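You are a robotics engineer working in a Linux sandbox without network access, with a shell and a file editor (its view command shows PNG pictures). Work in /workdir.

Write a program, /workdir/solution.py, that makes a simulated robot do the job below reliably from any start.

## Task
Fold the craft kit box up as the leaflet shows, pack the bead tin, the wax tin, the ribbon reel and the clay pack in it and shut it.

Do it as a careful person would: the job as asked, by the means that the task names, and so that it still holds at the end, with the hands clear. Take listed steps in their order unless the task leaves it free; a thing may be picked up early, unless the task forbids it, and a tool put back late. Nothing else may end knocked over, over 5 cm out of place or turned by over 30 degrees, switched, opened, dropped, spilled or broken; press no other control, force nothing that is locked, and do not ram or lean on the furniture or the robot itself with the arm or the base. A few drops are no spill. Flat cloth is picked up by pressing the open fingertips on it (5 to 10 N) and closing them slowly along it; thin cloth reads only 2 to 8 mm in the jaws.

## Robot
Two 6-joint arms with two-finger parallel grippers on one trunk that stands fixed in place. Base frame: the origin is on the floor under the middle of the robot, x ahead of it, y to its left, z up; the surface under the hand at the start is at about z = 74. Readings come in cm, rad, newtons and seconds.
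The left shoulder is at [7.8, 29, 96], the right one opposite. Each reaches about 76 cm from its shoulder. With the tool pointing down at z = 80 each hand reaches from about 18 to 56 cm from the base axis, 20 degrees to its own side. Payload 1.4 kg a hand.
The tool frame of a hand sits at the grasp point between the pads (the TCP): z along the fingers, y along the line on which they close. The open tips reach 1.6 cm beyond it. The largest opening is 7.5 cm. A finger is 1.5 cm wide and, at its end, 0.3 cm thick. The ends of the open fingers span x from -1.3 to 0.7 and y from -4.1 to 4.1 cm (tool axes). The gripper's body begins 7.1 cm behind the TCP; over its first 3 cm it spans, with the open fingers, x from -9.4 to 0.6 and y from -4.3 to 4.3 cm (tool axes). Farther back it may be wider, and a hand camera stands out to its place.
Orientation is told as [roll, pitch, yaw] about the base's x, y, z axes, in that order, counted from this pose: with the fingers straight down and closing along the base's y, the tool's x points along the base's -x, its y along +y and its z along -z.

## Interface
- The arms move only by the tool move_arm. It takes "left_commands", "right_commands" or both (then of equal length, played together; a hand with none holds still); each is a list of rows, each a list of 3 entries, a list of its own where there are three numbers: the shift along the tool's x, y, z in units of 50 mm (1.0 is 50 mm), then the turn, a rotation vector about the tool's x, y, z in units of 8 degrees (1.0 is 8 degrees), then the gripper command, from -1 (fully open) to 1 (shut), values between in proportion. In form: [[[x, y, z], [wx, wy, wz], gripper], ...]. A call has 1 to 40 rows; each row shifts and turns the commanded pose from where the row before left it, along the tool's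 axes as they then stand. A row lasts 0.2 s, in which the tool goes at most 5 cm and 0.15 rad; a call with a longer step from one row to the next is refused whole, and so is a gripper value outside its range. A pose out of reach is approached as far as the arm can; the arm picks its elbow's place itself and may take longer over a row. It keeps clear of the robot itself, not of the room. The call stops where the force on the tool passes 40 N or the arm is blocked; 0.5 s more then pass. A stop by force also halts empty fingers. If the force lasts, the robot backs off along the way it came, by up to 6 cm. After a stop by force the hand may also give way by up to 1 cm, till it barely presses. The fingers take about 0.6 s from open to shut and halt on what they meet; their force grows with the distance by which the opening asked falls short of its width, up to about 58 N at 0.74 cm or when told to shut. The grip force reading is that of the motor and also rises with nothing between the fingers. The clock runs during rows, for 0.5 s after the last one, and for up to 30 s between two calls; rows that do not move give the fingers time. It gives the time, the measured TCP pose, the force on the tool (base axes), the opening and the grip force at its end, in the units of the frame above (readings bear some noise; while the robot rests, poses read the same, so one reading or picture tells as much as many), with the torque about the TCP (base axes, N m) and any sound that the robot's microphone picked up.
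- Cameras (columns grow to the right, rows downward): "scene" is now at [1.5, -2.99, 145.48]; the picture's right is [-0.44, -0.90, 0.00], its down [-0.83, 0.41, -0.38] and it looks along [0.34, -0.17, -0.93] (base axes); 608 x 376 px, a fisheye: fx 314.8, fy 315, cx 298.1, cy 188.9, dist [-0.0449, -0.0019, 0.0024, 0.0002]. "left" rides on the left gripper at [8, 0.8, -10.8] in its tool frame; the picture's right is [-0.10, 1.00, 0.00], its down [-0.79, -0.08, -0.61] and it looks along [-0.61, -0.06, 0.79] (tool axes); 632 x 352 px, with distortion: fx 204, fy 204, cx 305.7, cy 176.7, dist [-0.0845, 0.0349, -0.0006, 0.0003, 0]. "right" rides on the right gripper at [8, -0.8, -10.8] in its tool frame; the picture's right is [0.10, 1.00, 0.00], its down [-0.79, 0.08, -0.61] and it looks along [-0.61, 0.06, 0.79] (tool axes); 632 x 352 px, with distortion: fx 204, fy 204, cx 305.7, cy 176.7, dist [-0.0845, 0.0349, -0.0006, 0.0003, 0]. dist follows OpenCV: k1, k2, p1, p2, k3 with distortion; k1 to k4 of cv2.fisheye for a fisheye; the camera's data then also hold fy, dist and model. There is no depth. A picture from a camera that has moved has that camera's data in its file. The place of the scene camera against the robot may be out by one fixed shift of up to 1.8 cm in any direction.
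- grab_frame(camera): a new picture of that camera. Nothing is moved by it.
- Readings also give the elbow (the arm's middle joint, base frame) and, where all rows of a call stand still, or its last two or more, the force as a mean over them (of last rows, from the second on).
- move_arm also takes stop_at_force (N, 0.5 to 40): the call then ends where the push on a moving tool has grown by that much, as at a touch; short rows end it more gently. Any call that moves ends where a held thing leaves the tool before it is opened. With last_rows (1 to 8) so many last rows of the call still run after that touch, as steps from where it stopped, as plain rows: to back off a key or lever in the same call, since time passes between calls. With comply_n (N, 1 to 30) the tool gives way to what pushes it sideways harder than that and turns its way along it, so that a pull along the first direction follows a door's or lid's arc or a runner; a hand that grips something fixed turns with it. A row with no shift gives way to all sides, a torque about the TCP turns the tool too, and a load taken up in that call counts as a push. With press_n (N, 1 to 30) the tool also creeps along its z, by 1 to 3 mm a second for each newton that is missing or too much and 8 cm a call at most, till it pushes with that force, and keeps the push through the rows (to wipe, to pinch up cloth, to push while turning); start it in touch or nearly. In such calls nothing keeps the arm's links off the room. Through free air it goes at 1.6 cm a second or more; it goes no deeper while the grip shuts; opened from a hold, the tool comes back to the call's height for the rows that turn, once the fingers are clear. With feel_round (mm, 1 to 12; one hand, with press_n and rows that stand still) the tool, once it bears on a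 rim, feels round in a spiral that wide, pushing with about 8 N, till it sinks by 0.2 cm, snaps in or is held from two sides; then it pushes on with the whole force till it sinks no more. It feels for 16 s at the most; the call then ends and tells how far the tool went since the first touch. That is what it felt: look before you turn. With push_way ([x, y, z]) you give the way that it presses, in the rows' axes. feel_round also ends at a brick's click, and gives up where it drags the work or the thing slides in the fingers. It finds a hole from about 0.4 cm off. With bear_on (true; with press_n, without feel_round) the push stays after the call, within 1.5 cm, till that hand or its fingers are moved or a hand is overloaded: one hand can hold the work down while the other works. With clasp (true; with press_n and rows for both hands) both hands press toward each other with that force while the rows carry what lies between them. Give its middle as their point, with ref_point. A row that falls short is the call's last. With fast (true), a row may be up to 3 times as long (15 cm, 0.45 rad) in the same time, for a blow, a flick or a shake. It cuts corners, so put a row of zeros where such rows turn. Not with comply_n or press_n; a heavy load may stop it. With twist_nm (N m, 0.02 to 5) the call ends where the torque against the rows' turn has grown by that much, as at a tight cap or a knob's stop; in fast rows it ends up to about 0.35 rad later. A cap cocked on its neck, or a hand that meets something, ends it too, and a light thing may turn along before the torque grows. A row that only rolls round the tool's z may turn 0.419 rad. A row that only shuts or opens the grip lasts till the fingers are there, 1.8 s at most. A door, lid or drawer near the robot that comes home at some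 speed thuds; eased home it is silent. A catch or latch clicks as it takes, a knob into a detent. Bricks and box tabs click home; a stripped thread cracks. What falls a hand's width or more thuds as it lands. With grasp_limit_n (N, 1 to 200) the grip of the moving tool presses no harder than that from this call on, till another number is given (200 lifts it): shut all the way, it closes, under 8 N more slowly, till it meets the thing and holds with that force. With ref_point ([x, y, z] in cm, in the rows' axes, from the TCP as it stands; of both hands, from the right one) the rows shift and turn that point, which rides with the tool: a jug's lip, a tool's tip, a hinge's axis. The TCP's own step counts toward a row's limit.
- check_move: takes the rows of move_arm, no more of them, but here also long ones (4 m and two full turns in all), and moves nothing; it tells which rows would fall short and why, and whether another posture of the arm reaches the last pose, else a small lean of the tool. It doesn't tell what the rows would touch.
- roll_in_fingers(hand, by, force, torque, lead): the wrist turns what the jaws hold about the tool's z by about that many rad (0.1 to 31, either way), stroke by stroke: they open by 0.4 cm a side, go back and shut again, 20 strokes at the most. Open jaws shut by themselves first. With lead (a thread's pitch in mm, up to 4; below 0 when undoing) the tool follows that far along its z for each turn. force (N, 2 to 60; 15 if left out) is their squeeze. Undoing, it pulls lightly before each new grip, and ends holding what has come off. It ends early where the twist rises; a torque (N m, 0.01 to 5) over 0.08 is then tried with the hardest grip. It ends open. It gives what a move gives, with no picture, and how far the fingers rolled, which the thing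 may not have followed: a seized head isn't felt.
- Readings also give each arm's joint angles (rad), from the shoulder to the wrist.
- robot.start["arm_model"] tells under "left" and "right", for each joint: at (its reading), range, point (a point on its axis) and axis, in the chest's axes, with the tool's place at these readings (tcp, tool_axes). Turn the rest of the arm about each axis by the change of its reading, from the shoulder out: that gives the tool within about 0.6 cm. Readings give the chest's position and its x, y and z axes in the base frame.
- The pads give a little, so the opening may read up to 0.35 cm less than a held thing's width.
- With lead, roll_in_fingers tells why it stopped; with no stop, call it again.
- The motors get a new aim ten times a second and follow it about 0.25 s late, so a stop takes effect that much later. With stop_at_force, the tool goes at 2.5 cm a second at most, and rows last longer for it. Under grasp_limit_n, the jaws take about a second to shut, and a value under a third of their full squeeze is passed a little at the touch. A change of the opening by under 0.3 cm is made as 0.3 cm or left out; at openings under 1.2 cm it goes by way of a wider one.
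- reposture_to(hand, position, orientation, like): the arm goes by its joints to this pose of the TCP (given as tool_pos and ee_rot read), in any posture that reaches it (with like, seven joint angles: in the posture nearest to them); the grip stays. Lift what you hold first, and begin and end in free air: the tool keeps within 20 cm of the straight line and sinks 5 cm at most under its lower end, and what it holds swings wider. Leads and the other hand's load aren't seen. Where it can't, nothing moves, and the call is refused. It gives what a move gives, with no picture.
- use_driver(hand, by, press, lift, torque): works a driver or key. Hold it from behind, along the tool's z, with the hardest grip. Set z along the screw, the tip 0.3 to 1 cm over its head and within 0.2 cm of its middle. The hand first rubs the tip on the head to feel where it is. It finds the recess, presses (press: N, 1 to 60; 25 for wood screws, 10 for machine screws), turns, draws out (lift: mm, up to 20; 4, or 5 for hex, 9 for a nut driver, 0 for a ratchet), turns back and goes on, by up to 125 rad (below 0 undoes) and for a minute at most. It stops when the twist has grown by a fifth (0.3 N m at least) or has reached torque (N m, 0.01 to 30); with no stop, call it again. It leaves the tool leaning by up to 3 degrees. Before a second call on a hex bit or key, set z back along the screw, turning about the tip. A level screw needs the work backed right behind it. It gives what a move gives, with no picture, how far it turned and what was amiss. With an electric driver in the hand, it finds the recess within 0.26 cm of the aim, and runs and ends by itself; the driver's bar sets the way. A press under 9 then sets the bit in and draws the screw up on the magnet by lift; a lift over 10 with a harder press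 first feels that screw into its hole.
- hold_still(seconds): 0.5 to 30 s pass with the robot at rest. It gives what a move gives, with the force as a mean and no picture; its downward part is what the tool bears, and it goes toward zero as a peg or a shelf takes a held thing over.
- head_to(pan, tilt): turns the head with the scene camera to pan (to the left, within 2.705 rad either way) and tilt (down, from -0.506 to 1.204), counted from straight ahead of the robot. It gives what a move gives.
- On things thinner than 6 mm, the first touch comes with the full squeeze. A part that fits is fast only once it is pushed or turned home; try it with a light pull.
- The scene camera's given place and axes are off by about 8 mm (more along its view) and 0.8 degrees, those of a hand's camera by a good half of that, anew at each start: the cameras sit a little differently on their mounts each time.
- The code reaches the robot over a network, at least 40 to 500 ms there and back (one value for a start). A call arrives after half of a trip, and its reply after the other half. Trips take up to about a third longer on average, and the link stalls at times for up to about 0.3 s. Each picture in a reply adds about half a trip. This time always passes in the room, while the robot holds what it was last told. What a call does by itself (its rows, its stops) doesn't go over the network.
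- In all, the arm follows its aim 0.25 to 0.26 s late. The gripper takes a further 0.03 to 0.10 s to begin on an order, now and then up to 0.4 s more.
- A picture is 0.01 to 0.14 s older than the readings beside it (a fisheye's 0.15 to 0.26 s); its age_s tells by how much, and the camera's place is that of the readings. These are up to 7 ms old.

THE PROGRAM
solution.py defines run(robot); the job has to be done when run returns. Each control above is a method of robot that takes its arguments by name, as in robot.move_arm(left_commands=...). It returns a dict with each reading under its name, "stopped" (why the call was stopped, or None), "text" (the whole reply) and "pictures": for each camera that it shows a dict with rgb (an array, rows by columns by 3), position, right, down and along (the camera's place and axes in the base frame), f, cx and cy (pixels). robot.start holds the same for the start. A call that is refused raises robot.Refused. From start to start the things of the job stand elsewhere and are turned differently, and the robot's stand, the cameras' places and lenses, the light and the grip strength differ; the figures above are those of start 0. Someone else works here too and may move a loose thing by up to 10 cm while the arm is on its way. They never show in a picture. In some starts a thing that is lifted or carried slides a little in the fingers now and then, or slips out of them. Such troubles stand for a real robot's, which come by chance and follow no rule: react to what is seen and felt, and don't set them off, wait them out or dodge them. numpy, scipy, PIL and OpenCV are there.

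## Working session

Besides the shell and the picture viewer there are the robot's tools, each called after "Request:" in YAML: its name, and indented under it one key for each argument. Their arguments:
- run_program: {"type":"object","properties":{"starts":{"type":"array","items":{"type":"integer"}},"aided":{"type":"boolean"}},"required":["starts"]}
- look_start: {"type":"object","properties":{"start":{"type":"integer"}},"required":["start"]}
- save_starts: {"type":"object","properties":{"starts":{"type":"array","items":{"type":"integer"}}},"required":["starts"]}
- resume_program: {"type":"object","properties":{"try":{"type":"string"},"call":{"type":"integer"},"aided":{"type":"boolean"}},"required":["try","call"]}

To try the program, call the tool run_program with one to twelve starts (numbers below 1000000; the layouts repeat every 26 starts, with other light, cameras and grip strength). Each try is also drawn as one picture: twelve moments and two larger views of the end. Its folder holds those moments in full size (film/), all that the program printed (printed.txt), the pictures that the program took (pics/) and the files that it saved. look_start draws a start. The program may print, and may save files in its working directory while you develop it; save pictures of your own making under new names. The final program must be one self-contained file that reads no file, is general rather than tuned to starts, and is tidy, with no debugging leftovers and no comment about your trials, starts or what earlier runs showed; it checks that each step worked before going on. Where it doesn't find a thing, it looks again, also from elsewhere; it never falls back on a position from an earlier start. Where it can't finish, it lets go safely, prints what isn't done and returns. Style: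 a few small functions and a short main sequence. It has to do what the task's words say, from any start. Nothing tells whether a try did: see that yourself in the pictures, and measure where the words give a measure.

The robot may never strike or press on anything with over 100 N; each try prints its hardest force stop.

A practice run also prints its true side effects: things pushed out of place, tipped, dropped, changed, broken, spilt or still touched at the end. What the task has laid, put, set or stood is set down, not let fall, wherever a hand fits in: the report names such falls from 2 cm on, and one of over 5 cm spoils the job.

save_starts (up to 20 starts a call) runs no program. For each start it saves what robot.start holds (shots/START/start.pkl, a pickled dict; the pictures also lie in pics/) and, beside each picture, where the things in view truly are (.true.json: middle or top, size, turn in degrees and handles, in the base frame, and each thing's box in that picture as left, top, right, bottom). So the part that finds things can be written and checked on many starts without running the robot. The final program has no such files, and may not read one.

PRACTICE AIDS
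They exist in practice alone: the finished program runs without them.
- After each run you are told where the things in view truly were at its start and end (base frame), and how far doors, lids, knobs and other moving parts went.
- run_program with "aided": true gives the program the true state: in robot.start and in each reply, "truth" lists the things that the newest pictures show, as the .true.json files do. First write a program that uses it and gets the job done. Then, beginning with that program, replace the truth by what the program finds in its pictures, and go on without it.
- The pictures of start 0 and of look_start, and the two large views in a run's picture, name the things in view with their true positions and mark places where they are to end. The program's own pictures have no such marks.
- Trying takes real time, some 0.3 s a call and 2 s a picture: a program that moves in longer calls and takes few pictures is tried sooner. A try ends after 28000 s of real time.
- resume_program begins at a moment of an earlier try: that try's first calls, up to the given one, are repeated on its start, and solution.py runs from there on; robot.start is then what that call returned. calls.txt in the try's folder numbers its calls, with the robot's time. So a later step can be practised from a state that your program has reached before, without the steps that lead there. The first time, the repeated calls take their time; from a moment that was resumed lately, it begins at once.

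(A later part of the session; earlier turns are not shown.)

```bash
cd /workdir && for d in runs/056*; do echo "## $d"; grep -c . $d/log.txt; grep "==" $d/log.txt | head -1; sed -n '/== sides/,$p' $d/log.txt | cut -c1-150 | tail -n +2; done
```

```text
## runs/056_start0
36
== sides c123 t288 real 405
   slide l0 37,18,-10 31,12,-10 31,12,-10
   plans l01 r9(330, 15, 120, (15, 15)) r4(0, 0)
 rbe sweep c140 t326 #27 [32.4 13.0 y-9] LS85 RS76 rbe64
 rbe press c146 t341 #29 [32.4 13.0 y-9] RS79 rbe88
   slide r0 32,13,-9 31,3,21 31,4,21
   plans r0-1 l7(330, 15, 240, (30, 15)) l4(0, -20)
 lbe sweep c168 t385 #35 [31.4 4.7 y20] LS75 lbe62 RS84
 lbe press c174 t400 #37 [31.4 4.7 y20] LS77 lbe89
   slide l2 30,4,20 52,18,0 52,18,-1
   plans l01 r7(150, 15, 60, (30, 15)) r4(0, 40)
 rfe sweep c196 t454 #43 [53.0 18.5 y0] LS84 RS77 rfe55
 rfe press c202 t473 #45 [53.0 18.5 y0] RS82 rfe88
   plans r4-1 l18(90, 30, 0, (15, 15)) l4(0, 40)
   look 48 l True -1.1,-0.1,0.7,0.1 {'RS': '81/70'}
   look 49 ls True -0.9,-0.2,0.7,0.1 {'RS': '77/70'}
 lfe sweep c217 t505 #49 [53.0 18.2 y0] LS72 lfe54 RS70
 lfe press c223 t522 #51 [53.3 18.1 y-1] LS78 lfe82
== ears c227 t527 real 890
   plans l41 r5(1, 0, 40, 30)
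   HALTED c254 a hand has strayed
FAILED the front wall is not locked
last [62.0 22.7 y12] F52 T13 I2 RS83
end real 1003
## runs/056_start1
52
== sides c128 t276 real 396
   plans l01 r11(330, 15, 0, (30, 30)) r9(0, 20)
   HALTED c135 a hand has strayed
 rfe sweep c144 t311 #27 [47.1 23.6 y16] rfe2
   slide l0 47,24,15 46,24,35 46,24,34
   plans l01 r11(330, 15, 0, (30, 30)) r4(0, 40)
 rfe sweep c161 t346 #32 [46.2 25.1 y37] LS86 RS79 rfe56
 rfe press c167 t360 #34 [46.1 25.0 y37] rfe86
   slide l2 46,25,36 31,6,46 31,7,46
   plans r0-1 l15(30, 15, 180, (15, 15)) l3(0, -40)
 lbe sweep c190 t412 #40 [31.6 6.5 y47] LS76 lbe59 RS85
 lbe press c196 t426 #42 [31.6 6.5 y47] lbe89
   slide l15 31,6,46 37,-3,116 36,-3,115
   plans l3-1 r16(180, 15, 0, (15, 15)) r3(180, 40)
 lfe sweep c218 t477 #48 [36.4 -2.8 y115] lfe58
 lfe press c224 t490 #50 [36.4 -2.8 y115] lfe91
   plans r21 l8(300, 15, 180, (30, 30)) l4(180, -40)
   look 54 ls True -0.2,0.2,0.4,-0.0 {'rbe': '-8/23'}
 rbe sweep c239 t524 #54 [36.9 -2.9 y113] LS85 RS70 rbe23
   look 55 lrs True -0.2,0.1,-0.9,-0.0 {'rbe': '-5/23'}
   plans r21 l8(300, 15, 180, (30, 30)) l4(180, -40)
   look 56 r True -0.2,0.2,-1.0,-0.0 {'rbe': '-4/23'}
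   look 57 l True -0.2,0.1,0.2,-0.0 {'rbe': '-2/23'}
 rbe sweep c254 t555 #58 [37.0 -3.1 y112] RS66 rbe27
   plans r21 l8(270, 15, 240, (30, 30)) l6(180, -30)
 rbe sweep c269 t585 #62 [36.8 -3.3 y112] rbe51
 rbe press c275 t602 #64 [37.8 -4.4 y108] RS79
   plans r01 l16(180, 0)
 rbe press c290 t631 #68 [37.8 -4.3 y109] RS81 rbe81
== ears c294 t636 real 1047
   plans l16-1 r3(-1, 0, -30, 30)
   look 73 lrs True -0.3,-0.0,-0.6,0.0 {'LS': '82/88'}
 lock c326 t704 #73 [37.3 -4.1 y108] F90 T76 I102 B2 LS89 RS89 rfe90
== front c326 t704 real 1126
last [37.3 -4.1 y108] 
end real 1128
## runs/056_start12
46
== sides c128 t275 real 404
   slide l0 39,8,-41 34,15,-41 34,14,-40
   plans l01 r8(0, 0, 0, (30, 15)) r3(0, -30)
 rbe sweep c145 t312 #29 [35.1 14.4 y-40] RS78 rbe61
 rbe press c151 t325 #31 [35.0 14.4 y-40] RS76 rbe87
   slide l0 34,14,-40 46,6,-10 46,6,-10
   plans r0-1 l17(90, 30, 0, (15, 15)) l16(0, 0)
 lfe sweep c174 t374 #37 [47.3 6.6 y-11] LS78 lfe56 RS84
 lfe press c180 t389 #39 [47.3 6.7 y-11] LS81 lfe77
   slide l0 46,7,-10 46,9,-20 46,9,-20
   plans l01 r14(150, 15, 120, (30, 15)) r16(180, 20)
 rfe sweep c202 t439 #45 [47.1 8.9 y-20] LS85 RS78 rfe56
 rfe press c208 t453 #47 [47.2 9.0 y-20] RS80 rfe83
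   slide r0 46,9,-20 31,3,30 31,4,29
   plans r3-1 l20(30, 15, 0, (30, 30)) l4(0, -10)
   look 52 l True -1.2,-0.4,1.3,0.1 {'RS': '81/69'}
   look 53 ls True -1.0,-0.4,0.7,0.1 {'RS': '75/69'}
 lbe sweep c230 t503 #53 [31.7 4.6 y27] LS79 lbe59 RS69
 lbe press c236 t517 #55 [31.7 4.6 y27] LS80 lbe87
== ears c240 t521 real 884
   slide r0 31,4,28 46,3,-12 46,3,-12
   plans r2-1 l15(1, 3, -20, 20)
   look 62 lrs True -0.9,-0.1,0.8,0.1 {'lfe': '78/89'}
 lock c293 t614 #62 [47.7 4.0 y-13] F90 T76 I103 LS89 lfe90 RS89 rfe90
== front c293 t614 real 1044
last [47.7 4.0 y-13] 
end real 1046
## runs/056_start19
43
== sides c113 t230 real 356
   slide l0 49,23,-2 52,21,-22 52,21,-22
   plans r4-1 l6(120, 15, 0, (30, 15)) l4(0, 40)
   look 25 l True 0.2,0.5,0.0,-0.0 {'RS': '81/70'}
   look 26 ls True 0.4,0.6,0.3,-0.0 {'RS': '81/70'}
 lfe sweep c131 t273 #26 [51.6 20.3 y-22] LS69 lfe53 RS70
   look 27 l True 0.4,0.6,0.1,-0.0 {'RS': '79/70'}
   look 28 ls True 0.1,0.5,0.0,-0.0 {'lfe': '78/71', 'RS': '76/70'}
 lfe press c137 t289 #28 [52.1 20.3 y-23] LS75 lfe72
   look 29 lrs True 0.3,0.7,0.4,-0.0 {'lfe': '78/71'}
   look 30 l True 0.4,0.6,0.3,-0.0 {'lfe': '78/71'}
   look 31 ls True 0.4,0.5,0.2,-0.0 {'lfe': '78/71'}
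   slide l2 52,21,-23 55,15,-3 55,15,-3
   plans l01 r7(150, 15, 60, (30, 15)) r4(0, 40)
   look 32 l True 0.3,0.5,0.4,-0.0 {'lfe': '78/71'}
   look 33 r True -0.1,0.6,0.4,0.0 {'lfe': '78/71'}
   look 34 rs True -0.1,0.4,-0.9,0.0 {'lfe': '77/71'}
 rfe sweep c159 t336 #34 [54.7 14.8 y-2] LS84 RS74 rfe33
   plans l01 r7(150, 15, 60, (30, 15)) r4(0, 40)
 rfe sweep c174 t366 #38 [54.8 15.0 y-2] 
   plans l01 r7(150, 15, 60, (30, 15)) r4(0, 40)
 rfe sweep c189 t397 #42 [54.9 15.0 y-1] RS72
   plans l01 r7(150, 15, 60, (30, 15)) r4(0, 40)
 rfe sweep c204 t427 #46 [55.0 15.1 y0] 
   plans l01 r7(150, 15, 60, (30, 15)) r4(0, 40)
 rfe sweep c219 t457 #50 [55.1 15.0 y1] 
   plans l01 r7(150, 15, 60, (30, 15)) r4(0, 40)
 rfe sweep c234 t488 #54 [55.2 15.0 y1] 
FAILED the right front ear is not folded in
last [55.2 15.0 y1] LS79
end real 857
## runs/056_start23
81
== sides c141 t336 real 483
   plans r0-1 l16(120, 30, 0, (15, 15)) l7(0, 30)
 lfe sweep c152 t366 #29 [43.3 11.0 y-34] LS80 lfe13
   plans r0-1 l25(120, 30, 0, (15, 15)) l4(0, 40)
 lfe sweep c167 t400 #33 [43.3 10.7 y-35] 
   plans r0-1 l28(120, 30, 0, (15, 15)) l4(0, 40)
 lfe sweep c182 t432 #37 [43.4 10.5 y-36] 
   plans r0-1 l34(120, 30, 0, (15, 15)) l4(0, 40)
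 lfe sweep c197 t465 #41 [43.5 10.4 y-37] LS78
   look 44 ls True 2.8,-2.0,2.1,0.0 {}
   slide l0 42,10,-37 43,9,-27 47,7,-26
   look 45 l True 2.6,-2.2,2.0,0.0 {}
   slide l0 47,7,-26 49,9,14 48,8,13
   plans r5-1 l13(240, 15, 240, (30, 30)) l22(0, -10)
   look 48 l True 0.7,-0.5,-0.4,0.1 {'RS': '82/69'}
   look 49 ls True -1.2,-0.7,-0.3,0.1 {'lfe': '65/71'}
 lfe sweep c227 t543 #49 [46.2 8.7 y12] lfe72 RS70
 lfe press c233 t561 #51 [46.2 8.6 y12] LS80 lfe79
   look 54 rs True -1.1,-0.3,-0.2,0.0 {'RS': '75/84'}
   slide r2 45,8,12 49,12,-28 49,12,-29
   plans l121 r9(180, 15, 60, (15, 15)) r4(180, 20)
   look 55 l True -1.1,-0.2,-0.2,0.1 {'RS': '75/84'}
   look 56 r True -1.7,-0.3,0.4,0.1 {'RS': '75/84'}
 rfe sweep c256 t618 #57 [50.4 12.6 y-29] LS85 RS82 rfe53
   TEXT 257 right hand out of reach, approached as far as the arm can: row 4 (row 4: the arm would meet the other arm; short by 0.8 cm and 0.052 rad)
   HALTED c257 a pose is out of rea
   TEXT 263 right hand out of reach, approached as far as the arm can: row 2 (row 2: the arm would meet the other arm; short by 0.6 cm and 0.0 rad)
   TEXT 268 right hand out of reach, approached as far as the arm can: row 1 (row 1: the arm would meet the other arm; short by 0.7 cm and 0.0 rad)
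   TEXT 273 right hand out of reach, approached as far as the arm can: row 1 (row 1: the arm would meet the other arm; short by 0.5 cm and 0.0 rad)
   TEXT 278 right hand out of reach, approached as far as the arm can: row 1 (row 1: the arm would meet the other arm; short by 0.3 cm and 0.0 rad)
   plans l71 r4(180, 20)
   TEXT 287 right hand out of reach, approached as far as the arm can: row 33 (row 33: the arm would meet the other arm; short by 1.8 cm and 0.07 rad)
   HALTED c287 a pose is out of rea
   TEXT 293 right hand out of reach, approached as far as the arm can: row 2 (row 2: the arm would meet the other arm; short by 0.9 cm and 0.0 rad)
   TEXT 299 left hand out of reach, approached as far as the arm can: row 10 (row 10: the arm would meet the other arm; short by 2.8 cm and 0.052 rad)
   TEXT 306 left hand out of reach, approached as far as the arm can: row 2 (row 2: the arm would meet the other arm; short by 3.6 cm and 0.087 rad)
   TEXT 313 left hand out of reach, approached as far as the arm can: row 2 (row 2: the arm would meet the other arm; short by 3.3 cm and 0.07 rad)
   plans l71 r4(180, 20)
   TEXT 317 left hand out of reach, approached as far as the arm can: row 10 (row 10: the arm can't take that pose from this posture; short by 1.8 cm 
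   HALTED c317 a pose is out of rea
   STOP 323 stopped in row 2 (left hand): the arm was blocked; the commanded pose is now the measured one
   STOP 327 stopped in row 3 (left hand): the force on the tool passed its limit at 55 N (the readings are from after the stop); the
   STOP 330 stopped in row 2 (left hand): the arm was blocked; the commanded pose is now the measured one
   look 61 ls True -1.3,-0.3,-0.1,0.1 {'LS': '81/74'}
   STOP 333 stopped in row 3 (left hand): the arm was blocked; the commanded pose is now the measured one
   TEXT 333 left hand out of reach, approached as far as the arm can: row 2 (row 2: joint 3, 4 at its end (1 is at the shoulder); short by 0.9 cm and 
   HALTED c333 stopped in row 3 (le
   STOP 340 stopped in row 2 (left hand): the arm was blocked; the commanded pose is now the measured one
   STOP 343 stopped in row 2 (left hand): the arm was blocked; the commanded pose is now the measured one
   look 62 ls True -1.4,-0.3,-0.1,0.1 {'LS': '80/74', 'lfe': '81/61'}
   HALTED c350 a hand has strayed
   look 63 s True -1.4,-0.2,0.1,0.1 {'lfe': '81/61'}
   look 64 l True -1.4,-0.3,0.1,0.1 {'lfe': '81/61'}
   look 65 ls True -1.3,-0.4,-0.1,0.1 {'lfe': '81/61'}
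   slide l0 49,12,-29 46,12,-29 47,12,-29
   plans l21 r4(180, 10)
   look 66 l True -1.2,-0.2,-0.6,0.1 {'lfe': '81/61'}
   look 67 r True -1.4,-0.2,0.8,0.1 {'lfe': '81/61'}
   TEXT 370 right hand out of reach, approached as far as the arm can: row 1 (row 1: the arm would meet the other arm; short by 1.4 cm and 0.017 rad)
   HALTED c370 a pose is out of rea
   TEXT 377 left hand out of reach, approached as far as the arm can: row 9 (row 9: the arm would meet the other arm; short by 1.7 cm and 0.035 rad)
   TEXT 383 left hand out of reach, approached as far as the arm can: row 2 (row 2: the arm would meet the other arm; short by 2.9 cm and 0.07 rad)
   TEXT 389 left hand out of reach, approached as far as the arm can: row 2 (row 2: the arm would meet the other arm; short by 2.9 cm and 0.07 rad)
   TEXT 395 left hand out of reach, approached as far as the arm can: row 2 (row 2: the arm would meet the other arm; short by 3.0 cm and 0.07 rad)
FAILED the right front ear is not folded in
last [48.0 12.8 y-30] LS82 lfe62
end real 1142
```

```bash
cd /workdir; ls; ls dev dev/old; wc -l dev/*.py
```

```text
__pycache__
dev
pics
runs
shots
solution.py
start0
tmp
dev:
devlib.py
last.sh
logs.sh
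mall.sh
mk.sh
mock.py
mont.py
old
p1_motion.py
p2_model.py
p3_vision.py
p4_planning.py
p5_1flaps.py
p5_2ears.py
p5_3front.py
reg.py
sub.py
truth.py
vt.py
x1.py
x2.py
x3.py
x4.py

dev/old:
base0.py
base1.py
devlib.py
dry.py
e1.py
e10.py
e11.py
e12.py
e13.py
e14.py
e15.py
e16.py
e17.py
e18.py
e19.py
e2.py
e20.py
e21.py
e22.py
e23.py
e24.py
e25.py
e26.py
e27.py
e28.py
e29.py
e3.py
e30.py
e31.py
e32.py
e33.py
e34.py
e35.py
e4.py
e5.py
e6.py
e7.py
e8.py
e9.py
fit1.py
fit2.py
geo.py
kin.py
ops1.py
ops2.py
ops3.py
ops4.py
ops5.py
ops6.py
p1_motion.py
p2_model.py
p3_vision.py
top.py
vt.py
vz.py
   93 dev/devlib.py
   56 dev/mock.py
   16 dev/mont.py
  243 dev/p1_motion.py
  153 dev/p2_model.py
  263 dev/p3_vision.py
  360 dev/p4_planning.py
   94 dev/p5_1flaps.py
   82 dev/p5_2ears.py
   94 dev/p5_3front.py
   16 dev/reg.py
    5 dev/sub.py
   11 dev/truth.py
   16 dev/vt.py
    5 dev/x1.py
   10 dev/x2.py
   15 dev/x3.py
   28 dev/x4.py
 1560 total
```

```bash
cd /workdir; cat dev/p1_motion.py
```

```text
"""Folds the craft kit box as its leaflet shows, packs the four supplies in it and shuts it."""
from collections import namedtuple
from contextlib import suppress
from functools import lru_cache
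from itertools import product

import cv2
import numpy as np
from scipy.optimize import least_squares
from scipy.spatial import ConvexHull
from scipy.spatial.transform import Rotation

TABLE = 74.0
DOWN = np.diag([-1.0, 1.0, -1.0])
TIP = np.array([-0.3, 0.0, 1.6])
WRIST = np.array([-4.4, 0.0, -16.63])
UPPER, FORE, LINK, BEND = 26.4, 25.225, 7.4, 0.2402
LOW = np.array([-2.5, -1.5, 0.34, -1.53, 0.05, -2.05])
HIGH = np.array([2.5, 2.03, 3.0, 1.53, 3.09, 2.05])
STIFFNESS = np.array([80.0, 80, 80, 10, 10, 10])
PLAY = np.radians([0.25, 1.15, 0.95, 0.9, 0.6, 0.9])
LEAD = 11.5
MOUNT = 17.5, 88.0
OPEN = 7.5
Z = np.array([0.0, 0.0, 1.0])

# A point of the tool (off) is to be at a place (at), turned as R, with this opening, pushing with this force.
Way = namedtuple('Way', 'at R off width force')


class Failed(Exception):
    """A step could not be done."""


class Halted(Exception):
    """A move was stopped, or a hand did not get to where it should."""


# ---------------------------------------------------------------- the arms

def vec(*a):
    return np.array(a, float)


def unit(v):
    return v / (np.linalg.norm(v, axis=-1, keepdims=True) + 1e-9)


def turn(axis, degrees):
    """Rotation matrices about x (0), y (1) or z (2)."""
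    a = np.radians(degrees)
    i, j = (axis + 1) % 3, (axis + 2) % 3
    R = np.zeros(np.shape(a) + (3, 3))
    R[..., axis, axis] = 1
    R[..., i, i] = R[..., j, j] = np.cos(a)
    R[..., j, i], R[..., i, j] = np.sin(a), -np.sin(a)
    return R


def apply(R, v):
    return np.einsum('...ij,...j->...i', R, v)


def inverse(side, p, R):
    """Joint angles for TCP poses; side is 1 for the left arm and -1 for the right one."""
    w = p + apply(R, WRIST) - vec(6, 30 * side, 96)
    heading = np.arctan2(w[..., 1], w[..., 0])
    M = turn(2, -np.degrees(heading)) @ R @ DOWN
    pitch = np.arctan2(M[..., 0, 2], M[..., 2, 2])
    r = np.hypot(w[..., 0], w[..., 1]) - 2 + LINK * np.sin(pitch)
    z = w[..., 2] + LINK * np.cos(pitch)
    c = (r * r + z * z - UPPER ** 2 - FORE ** 2) / (2 * UPPER * FORE)
    elbow = np.arccos(np.clip(c, -1, 1))
    q2 = np.arctan2(r, z) - np.arctan2(FORE * np.sin(elbow), UPPER + FORE * np.cos(elbow))
    q3 = elbow + BEND - np.maximum(c - 1, 0)
    return np.stack([-side * heading, q2, q3, np.pi + pitch - q2 - q3,
                     np.pi / 2 - side * np.arcsin(np.clip(M[..., 1, 2], -1, 1)),
                     side * np.arctan2(M[..., 1, 0], M[..., 1, 1])], -1)


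def forward(side, q):
    """TCP place and axes, and a point and the axis of each joint."""
    d = np.degrees(q)
    H = turn(2, -side * d[..., 0])
    A = H @ turn(1, d[..., 1])
    B = A @ turn(1, d[..., 2] - np.degrees(BEND))
    C = H @ turn(1, d[..., 1:4].sum(-1) - 180)
    R = C @ turn(0, side * (d[..., 4] - 90)) @ turn(2, side * d[..., 5]) @ DOWN
    shoulder = vec(6, 30 * side, 96) + 2 * H[..., 0]
    elbow = shoulder + UPPER * A[..., 2]
    knuckle = elbow + FORE * B[..., 2]
    wrist = knuckle - LINK * C[..., 2]
    points = np.stack([shoulder - 2 * H[..., 0], shoulder, elbow, knuckle, wrist, wrist], -2)
    axes = np.stack([-side * H[..., 2], H[..., 1], H[..., 1], H[..., 1], side * C[..., 0], -side * R[..., 2]], -2)
    return wrist - apply(R, WRIST), R, points, axes


def loaded(side, at, R, off, force):
    """Joint angles of a pose, and the angles to aim at so that the soft arm pushes with a force there."""
    q = inverse(side, at - apply(R, off), R)
    _, _, points, axes = forward(side, q)
    torque = np.einsum('...ij,...j->...i', np.cross(axes, (at[..., None, :] - points) / 100), force)
    return q, q + torque / STIFFNESS


def slack(q):
    """How far the joints are from their ends, in rad."""
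    return np.minimum(q - LOW, HIGH - q).min(-1)


def between(a, b, step, n=1):
    """Ways from a to b, a row apart."""
    spin = Rotation.from_matrix(a.R.T @ b.R).as_rotvec()
    span = max(np.linalg.norm(b.at - a.at), np.linalg.norm(spin) * 14, np.linalg.norm(b.force - a.force) / 4)
    n = max(n, int(np.ceil(span / step)))
    mix = lambda x, y, t: x + (y - x) * t
    return [Way(mix(a.at, b.at, t), a.R @ Rotation.from_rotvec(spin * t).as_matrix(), mix(a.off, b.off, t),
                a.width if b.width is None else mix(a.width, b.width, t), mix(a.force, b.force, t)) for t in np.arange(1, n + 1) / n]


class Arm:
    """Turns wanted poses into rows, making up for the softness, the friction and the errors of the joints."""

    def __init__(self, rig, name):
        self.rig, self.name, self.side = rig, name, 1 if name == 'left' else -1
        self.offsets, self.shift = np.zeros(6), np.zeros(3)
        self.home = Way(vec(29, 28 * self.side, TABLE + 24), DOWN, TIP, OPEN, np.zeros(3))
        self.adopt(self.width())

    def read(self, what):
        return np.array(self.rig.reply[f'{self.name}_{what}'], float)

    def width(self):
        return float(self.read('gripper_width'))

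    def reading(self):
        return self.read('tool_pos'), Rotation.from_euler('xyz', self.read('ee_rot')).as_matrix() @ DOWN

    def joints(self):
        return inverse(self.side, *self.reading()) + self.offsets

    def pose(self):
        p, R = forward(self.side, self.joints())[:2]
        return p + self.shift, R

    def point(self, off=TIP):
        p, R = self.pose()
        return p + R @ off

    def miss(self):
        return self.way.at - self.point(self.way.off)

    def balls(self):
        """The arm's balls where it is and where it is aimed."""
        return arm_balls(self.side, np.array([self.joints(), inverse(self.side, *self.aim) + self.offsets]), self.width()) + self.shift

    def solve(self, way):
        return inverse(self.side, way.at - self.shift - way.R @ way.off, way.R)

    def adopt(self, width):
        """Takes the pose that the arm has for the one that is wanted."""
        self.aim, self.q, self.play = self.reading(), self.joints(), np.zeros(6)
        self.way = Way(self.point(), self.pose()[1], TIP, width, np.zeros(3))

    def anchor(self):
        """Makes the commanded pose a known one again."""
        self.adopt(self.way.width)
        p, R = self.aim
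        with suppress(self.rig.robot.Refused):
            self.rig.call('reposture_to', hand=self.name, position=p.tolist(),
                          orientation=Rotation.from_matrix(R @ DOWN).as_euler('xyz').tolist())

    def here(self, goal):
        """The present way, told for the same point of the tool as the goal."""
        return self.way._replace(at=self.way.at + self.way.R @ (goal.off - self.way.off), off=goal.off)

    def rows(self, goal, step, n=1):
        rows = []
        for way in between(self.here(goal), goal, step, n):
            q, aim = loaded(self.side, way.at - self.shift, way.R, way.off, way.force)
            aim = q + (aim - q) * LEAD / max(LEAD, np.linalg.norm(np.diff(forward(self.side, np.array([q, aim]))[0], axis=0)))
            self.play = np.clip(self.play + (q - self.q) / 0.008, -1, 1)
            self.q, self.way = q, way
            rows += self.reach(*forward(self.side, np.clip(aim + PLAY * self.play - self.offsets, LOW, HIGH))[:2], way.width)
        return rows

    def reach(self, p, R, width):
        p0, R0 = self.aim
        spin = Rotation.from_matrix(R0.T @ R).as_rotvec()
        n = int(max(np.linalg.norm(p - p0) / 4.9, np.linalg.norm(spin) / 0.147)) + 1
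        self.aim = p, R
        return [[((R0 @ Rotation.from_rotvec(spin * i / n).as_matrix()).T @ (p - p0) / n / 5).tolist(),
                 (spin / n / np.radians(8)).tolist(), float(np.clip(1 - 2 * width / OPEN, -1, 1))] for i in range(n)]

    def go(self, *ways, **options):
        self.rig.play({self: ways}, **options)

    def insist(self, most=12):
        """Pushes harder till the tool is at its place."""
        _, _, points, axes = forward(self.side, self.q)
        J = np.cross(axes, (self.way.at - points) / 100)
        for _ in range(3):
            if np.linalg.norm(self.miss()) > 0.5:
                force = self.way.force + np.linalg.solve(100 * J.T @ (J / STIFFNESS[:, None]) + 0.1 * np.eye(3), self.miss())
                self.go(self.way._replace(force=force * min(1, most / np.linalg.norm(force))))

    def grip(self, width, limit=200, still=1):
        self.go(self.way._replace(width=width), step=9, still=still, grasp_limit_n=limit)


class Rig:
    def __init__(self, robot):
        self.robot, self.reply = robot, robot.start
        self.arms = self.left, self.right = Arm(self, 'left'), Arm(self, 'right')

    def call(self, control, **arguments):
        self.reply = getattr(self.robot, control)(**arguments)
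        return self.reply

    def other(self, arm):
        return self.right if arm is self.left else self.left

    def play(self, moves, step=1.0, still=0, **options):
        """Plays the arms' lists of ways side by side, way for way."""
        rows = {arm: [] for arm in moves}
        rest = lambda part, n: [[[0, 0, 0], [0, 0, 0], part[-1][2]]] * n
        for ways in zip(*moves.values()):
            n = max(len(between(arm.here(way), way, step)) for arm, way in zip(moves, ways))
            for arm, way in zip(moves, ways):
                rows[arm] += arm.rows(way, step, n)
            length = max(map(len, rows.values()))
            for part in rows.values():
                part += rest(part, length - len(part))
        for i in range(0, length + still, 40):
            commands = {arm.name + '_commands': (part + rest(part, still))[i:i + 40] for arm, part in rows.items()}
            reply = self.call('move_arm', **commands, **options)
            if reply['stopped'] or 'out of reach' in reply['text']:
                raise Halted(reply['stopped'] or 'a pose is out of reach')
        if any(np.linalg.norm(arm.miss()) > 3.5 for arm in moves):
            raise Halted('a hand has strayed')

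    def picture(self, camera):
        return self.robot.grab_frame(camera=camera)['pictures'][camera]
```

```bash
cd /workdir; cat dev/p2_model.py
```

```text
# ---------------------------------------------------------------- the box

CARD = 0.3


def across(points):
    """A panel that is the same on both sides of the blank's middle line."""
    return points + [(u, -v) for u, v in reversed(points)]


# The flat blank: u runs from the front to the lid, v to the left. Each panel: parent, point and axis of its crease, outline.
PANELS = {
    'base': (None, None, None, across([(-7.65, 8.65), (7.65, 8.65)])),
    'front': ('base', (-7.65, 0), (0, 1), across([(-12.45, 8.75), (-7.65, 8.75)])),
    'top': ('front', (-12.45, 0), (0, 1), across([(-13.14, 8.4), (-12.45, 8.4)])),
    'inner': ('top', (-13.14, 0), (0, 1), across([(-17.7, 8.35), (-13.14, 8.35)])),
    'back': ('base', (7.65, 0), (0, -1), across([(7.65, 8.6), (12.45, 8.6)])),
    'lid': ('back', (12.45, 0), (0, -1), across([(12.45, 8.2), (26.75, 8.2)])),
    'tuck': ('lid', (26.75, 0), (0, -1), across([(26.75, 7.5), (30.8, 6.5)])),
}
for s, name in ((1, 'left'), (-1, 'right')):
    for part, parent, point, axis, outline in (
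            ('side', 'base', (0, 8.65), (s, 0), [(-7.32, 8.65), (7.32, 8.65), (7.32, 13.45), (-7.32, 13.45)]),
            ('front ear', name + ' side', (-7.32, 0), (0, 1), [(-7.32, 8.9), (-7.32, 13.35), (-12.2, 13.35), (-13.15, 12.4), (-13.15, 8.9)]),
            ('back ear', name + ' side', (7.32, 0), (0, -1), [(7.32, 8.9), (7.32, 13.35), (11.8, 13.35), (12.7, 12.4), (12.7, 8.9)]),
            ('wing', 'lid', (0, 8.2), (s, 0), [(12.8, 8.2), (14.5, 10.3), (16, 11.5), (17.8, 12.1), (25.1, 12.1), (26.2, 8.2)])):
        PANELS[f'{name} {part}'] = (parent, (point[0], s * point[1]), axis, [(u, s * v) for u, v in outline])


def edge_points():
    """Points along the edges of the flat panels, with the edge's direction and the panel's number."""
    rows = []
    for n, (_, _, _, outline) in enumerate(PANELS.values()):
        corners = np.pad(outline, ((0, 0), (0, 1)))
        for a, b in zip(corners, np.roll(corners, -1, 0)):
            count = max(int(np.linalg.norm(b - a) / 0.55), 1)
            rows += [(*(a + (b - a) * (i + 0.5) / count), *unit(b - a), n) for i in range(count)]
    rows = np.array(rows)
    return rows[:, :3], rows[:, 3:6], rows[:, 6].astype(int)


def lineage(panel):
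    return [panel] + lineage(PANELS[panel][0]) if panel else []


SIDES = {1: 'left side', -1: 'right side'}
WALLS = [panel for panel in PANELS if panel != 'base']
EDGES, SPARSE = edge_points(), 7
MIDDLES = np.array([[*np.mean(outline, 0), 0] for _, _, _, outline in PANELS.values()])
HINGES = np.array([[(*(point or (0, 0)), 0), (*(axis or (0, 0)), 0)] for _, point, axis, _ in PANELS.values()])
MOVED_BY = np.array([[hinge in lineage(panel) for hinge in PANELS] for panel in PANELS])


class Box:
    """Where the box is and how far each crease is folded, in degrees."""

    def __init__(self, x, y, yaw, angles=(), tilt=0.0):
        self.x, self.y, self.yaw, self.tilt = x, y, yaw, tilt
        self.R = turn(2, yaw) @ turn(1, tilt)
        self.origin = vec(x, y, TABLE) + (turn(2, yaw) - self.R) @ vec(7.65, 0, 0)
        self.angles = {**dict.fromkeys(PANELS, 0.0), **dict(angles)}

    def folded(self, **angles):
        return Box(self.x, self.y, self.yaw, {**self.angles, **{k.replace('_', ' '): a for k, a in angles.items()}}, self.tilt)

    def tilted(self, degrees):
        """The box tipped about its back crease; the front rises with the angle."""
        return Box(self.x, self.y, self.yaw, self.angles, degrees)

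    def moved(self, x=0.0, y=0.0, yaw=0.0):
        return Box(x, y, yaw, self.angles, self.tilt)

    def changed(self, by):
        return Box(*(getattr(self, k) + by.get(k, 0) for k in ('x', 'y', 'yaw')),
                   {k: a + by.get(k, 0) for k, a in self.angles.items()}, self.tilt + by.get('tilt', 0))

    def frame(self, panel):
        """Turn and shift that take a panel from the flat blank to its place, in the box's axes."""
        parent, point, axis, _ = PANELS[panel]
        if parent is None:
            return np.eye(3), vec(0, 0, CARD / 2)
        R, t = self.frame(parent)
        fold, point = turn(int(axis[0] == 0), sum(axis) * self.angles[panel]), vec(*point, 0)
        return R @ fold, t + R @ (point - fold @ point)

    def on(self, panel, u, v, w=0.0):
        R, t = self.frame(panel)
        return R @ vec(u, v, w) + t

    def world(self, p):
        return self.origin + np.asarray(p) @ self.R.T

    def local(self, p):
        return (p - self.origin) @ self.R

    def frames(self):
        """The turns and shifts of all panels in the base frame."""
        R, t = zip(*map(self.frame, PANELS))
        return self.R @ np.array(R), self.world(t)

    def rim(self):
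        """Points along the edges of all panels, in the base frame."""
        R, t = self.frames()
        points, _, panel = (part[::SPARSE] for part in EDGES)
        return apply(R[panel], points) + t[panel]

    def distance(self, points, panels=PANELS):
        """How far points are from the nearest of these panels."""
        points, least = self.local(points), np.inf
        for panel in panels:
            R, t = self.frame(panel)
            outline = np.pad(PANELS[panel][3], ((0, 0), (0, 1)))
            p = (points - t) @ R
            least = np.minimum(least, np.linalg.norm(p - np.clip(p, outline.min(0), outline.max(0)), axis=-1))
        return least - CARD / 2

    def way(self, at, R, width=None, force=(0, 0, 0), off=TIP):
        """A way given in the box's axes."""
        return Way(self.world(at), self.R @ R @ DOWN, off, width, self.R @ vec(*force))


def finger(width, side):
    """The end of one finger in the tool's frame."""
    return TIP + vec(0, side * width / 2, 0)


# Balls that fill the hand, in the tool's frame: x, y, z, radius, and the way that the ball goes as the jaws open.
HAND = np.array([(x, y, -7, 1.9, 0) for x in (-7.5, -4.4, -1.3) for y in (-2.5, 0, 2.5)]
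                + [(-4.4, 0, z, 3.2, 0) for z in (-11, -14, -17)] + [(x, 0, -12, r, 0) for x, r in ((1, 1.6), (4, 1.8), (8.7, 2.9))]
                + [(x, s * r, z, r, s) for s in (-1, 1) for x, z, r in (
                    (-0.2, 0.9, 0.4), (-0.2, -1, 0.55), (-1.9, -1, 0.55), (-0.5, -3.3, 1), (-3.4, -3.3, 1), (-1, -5, 1.4), (-5.5, -5, 1.4))])
FINGER_BALL = 15
RADII = np.concatenate([HAND[:, 3], (3.7, 4.5, 4.7, 3.7, 3.5, 3.3)])


def hand_balls(p, R, width):
    local = HAND[:, :3] + np.multiply.outer(width, HAND[:, 4:] * (0, 0.5, 0))
    return p[..., None, :] + local @ np.swapaxes(R, -1, -2)


def arm_balls(side, q, width):
    """The middles of the balls that fill the hand, the wrist and the forearm at these joint angles."""
    p, R, joints, axes = forward(side, q)
    elbow, knuckle, wrist = (joints[..., i:i + 1, :] for i in (2, 3, 4))
    return np.concatenate([hand_balls(p, R, width), wrist + 6.6 * side * axes[..., 4:5, :], (wrist + knuckle) / 2]
                          + [knuckle + (elbow - knuckle) * t for t in (0, 0.2, 0.4, 0.6)], -2)


def apart(a, b):
    """The least distance between the balls of two arms."""
    return (np.linalg.norm(a[..., :, None, :] - b[..., None, :, :], axis=-1) - RADII[:, None] - RADII).min()
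```

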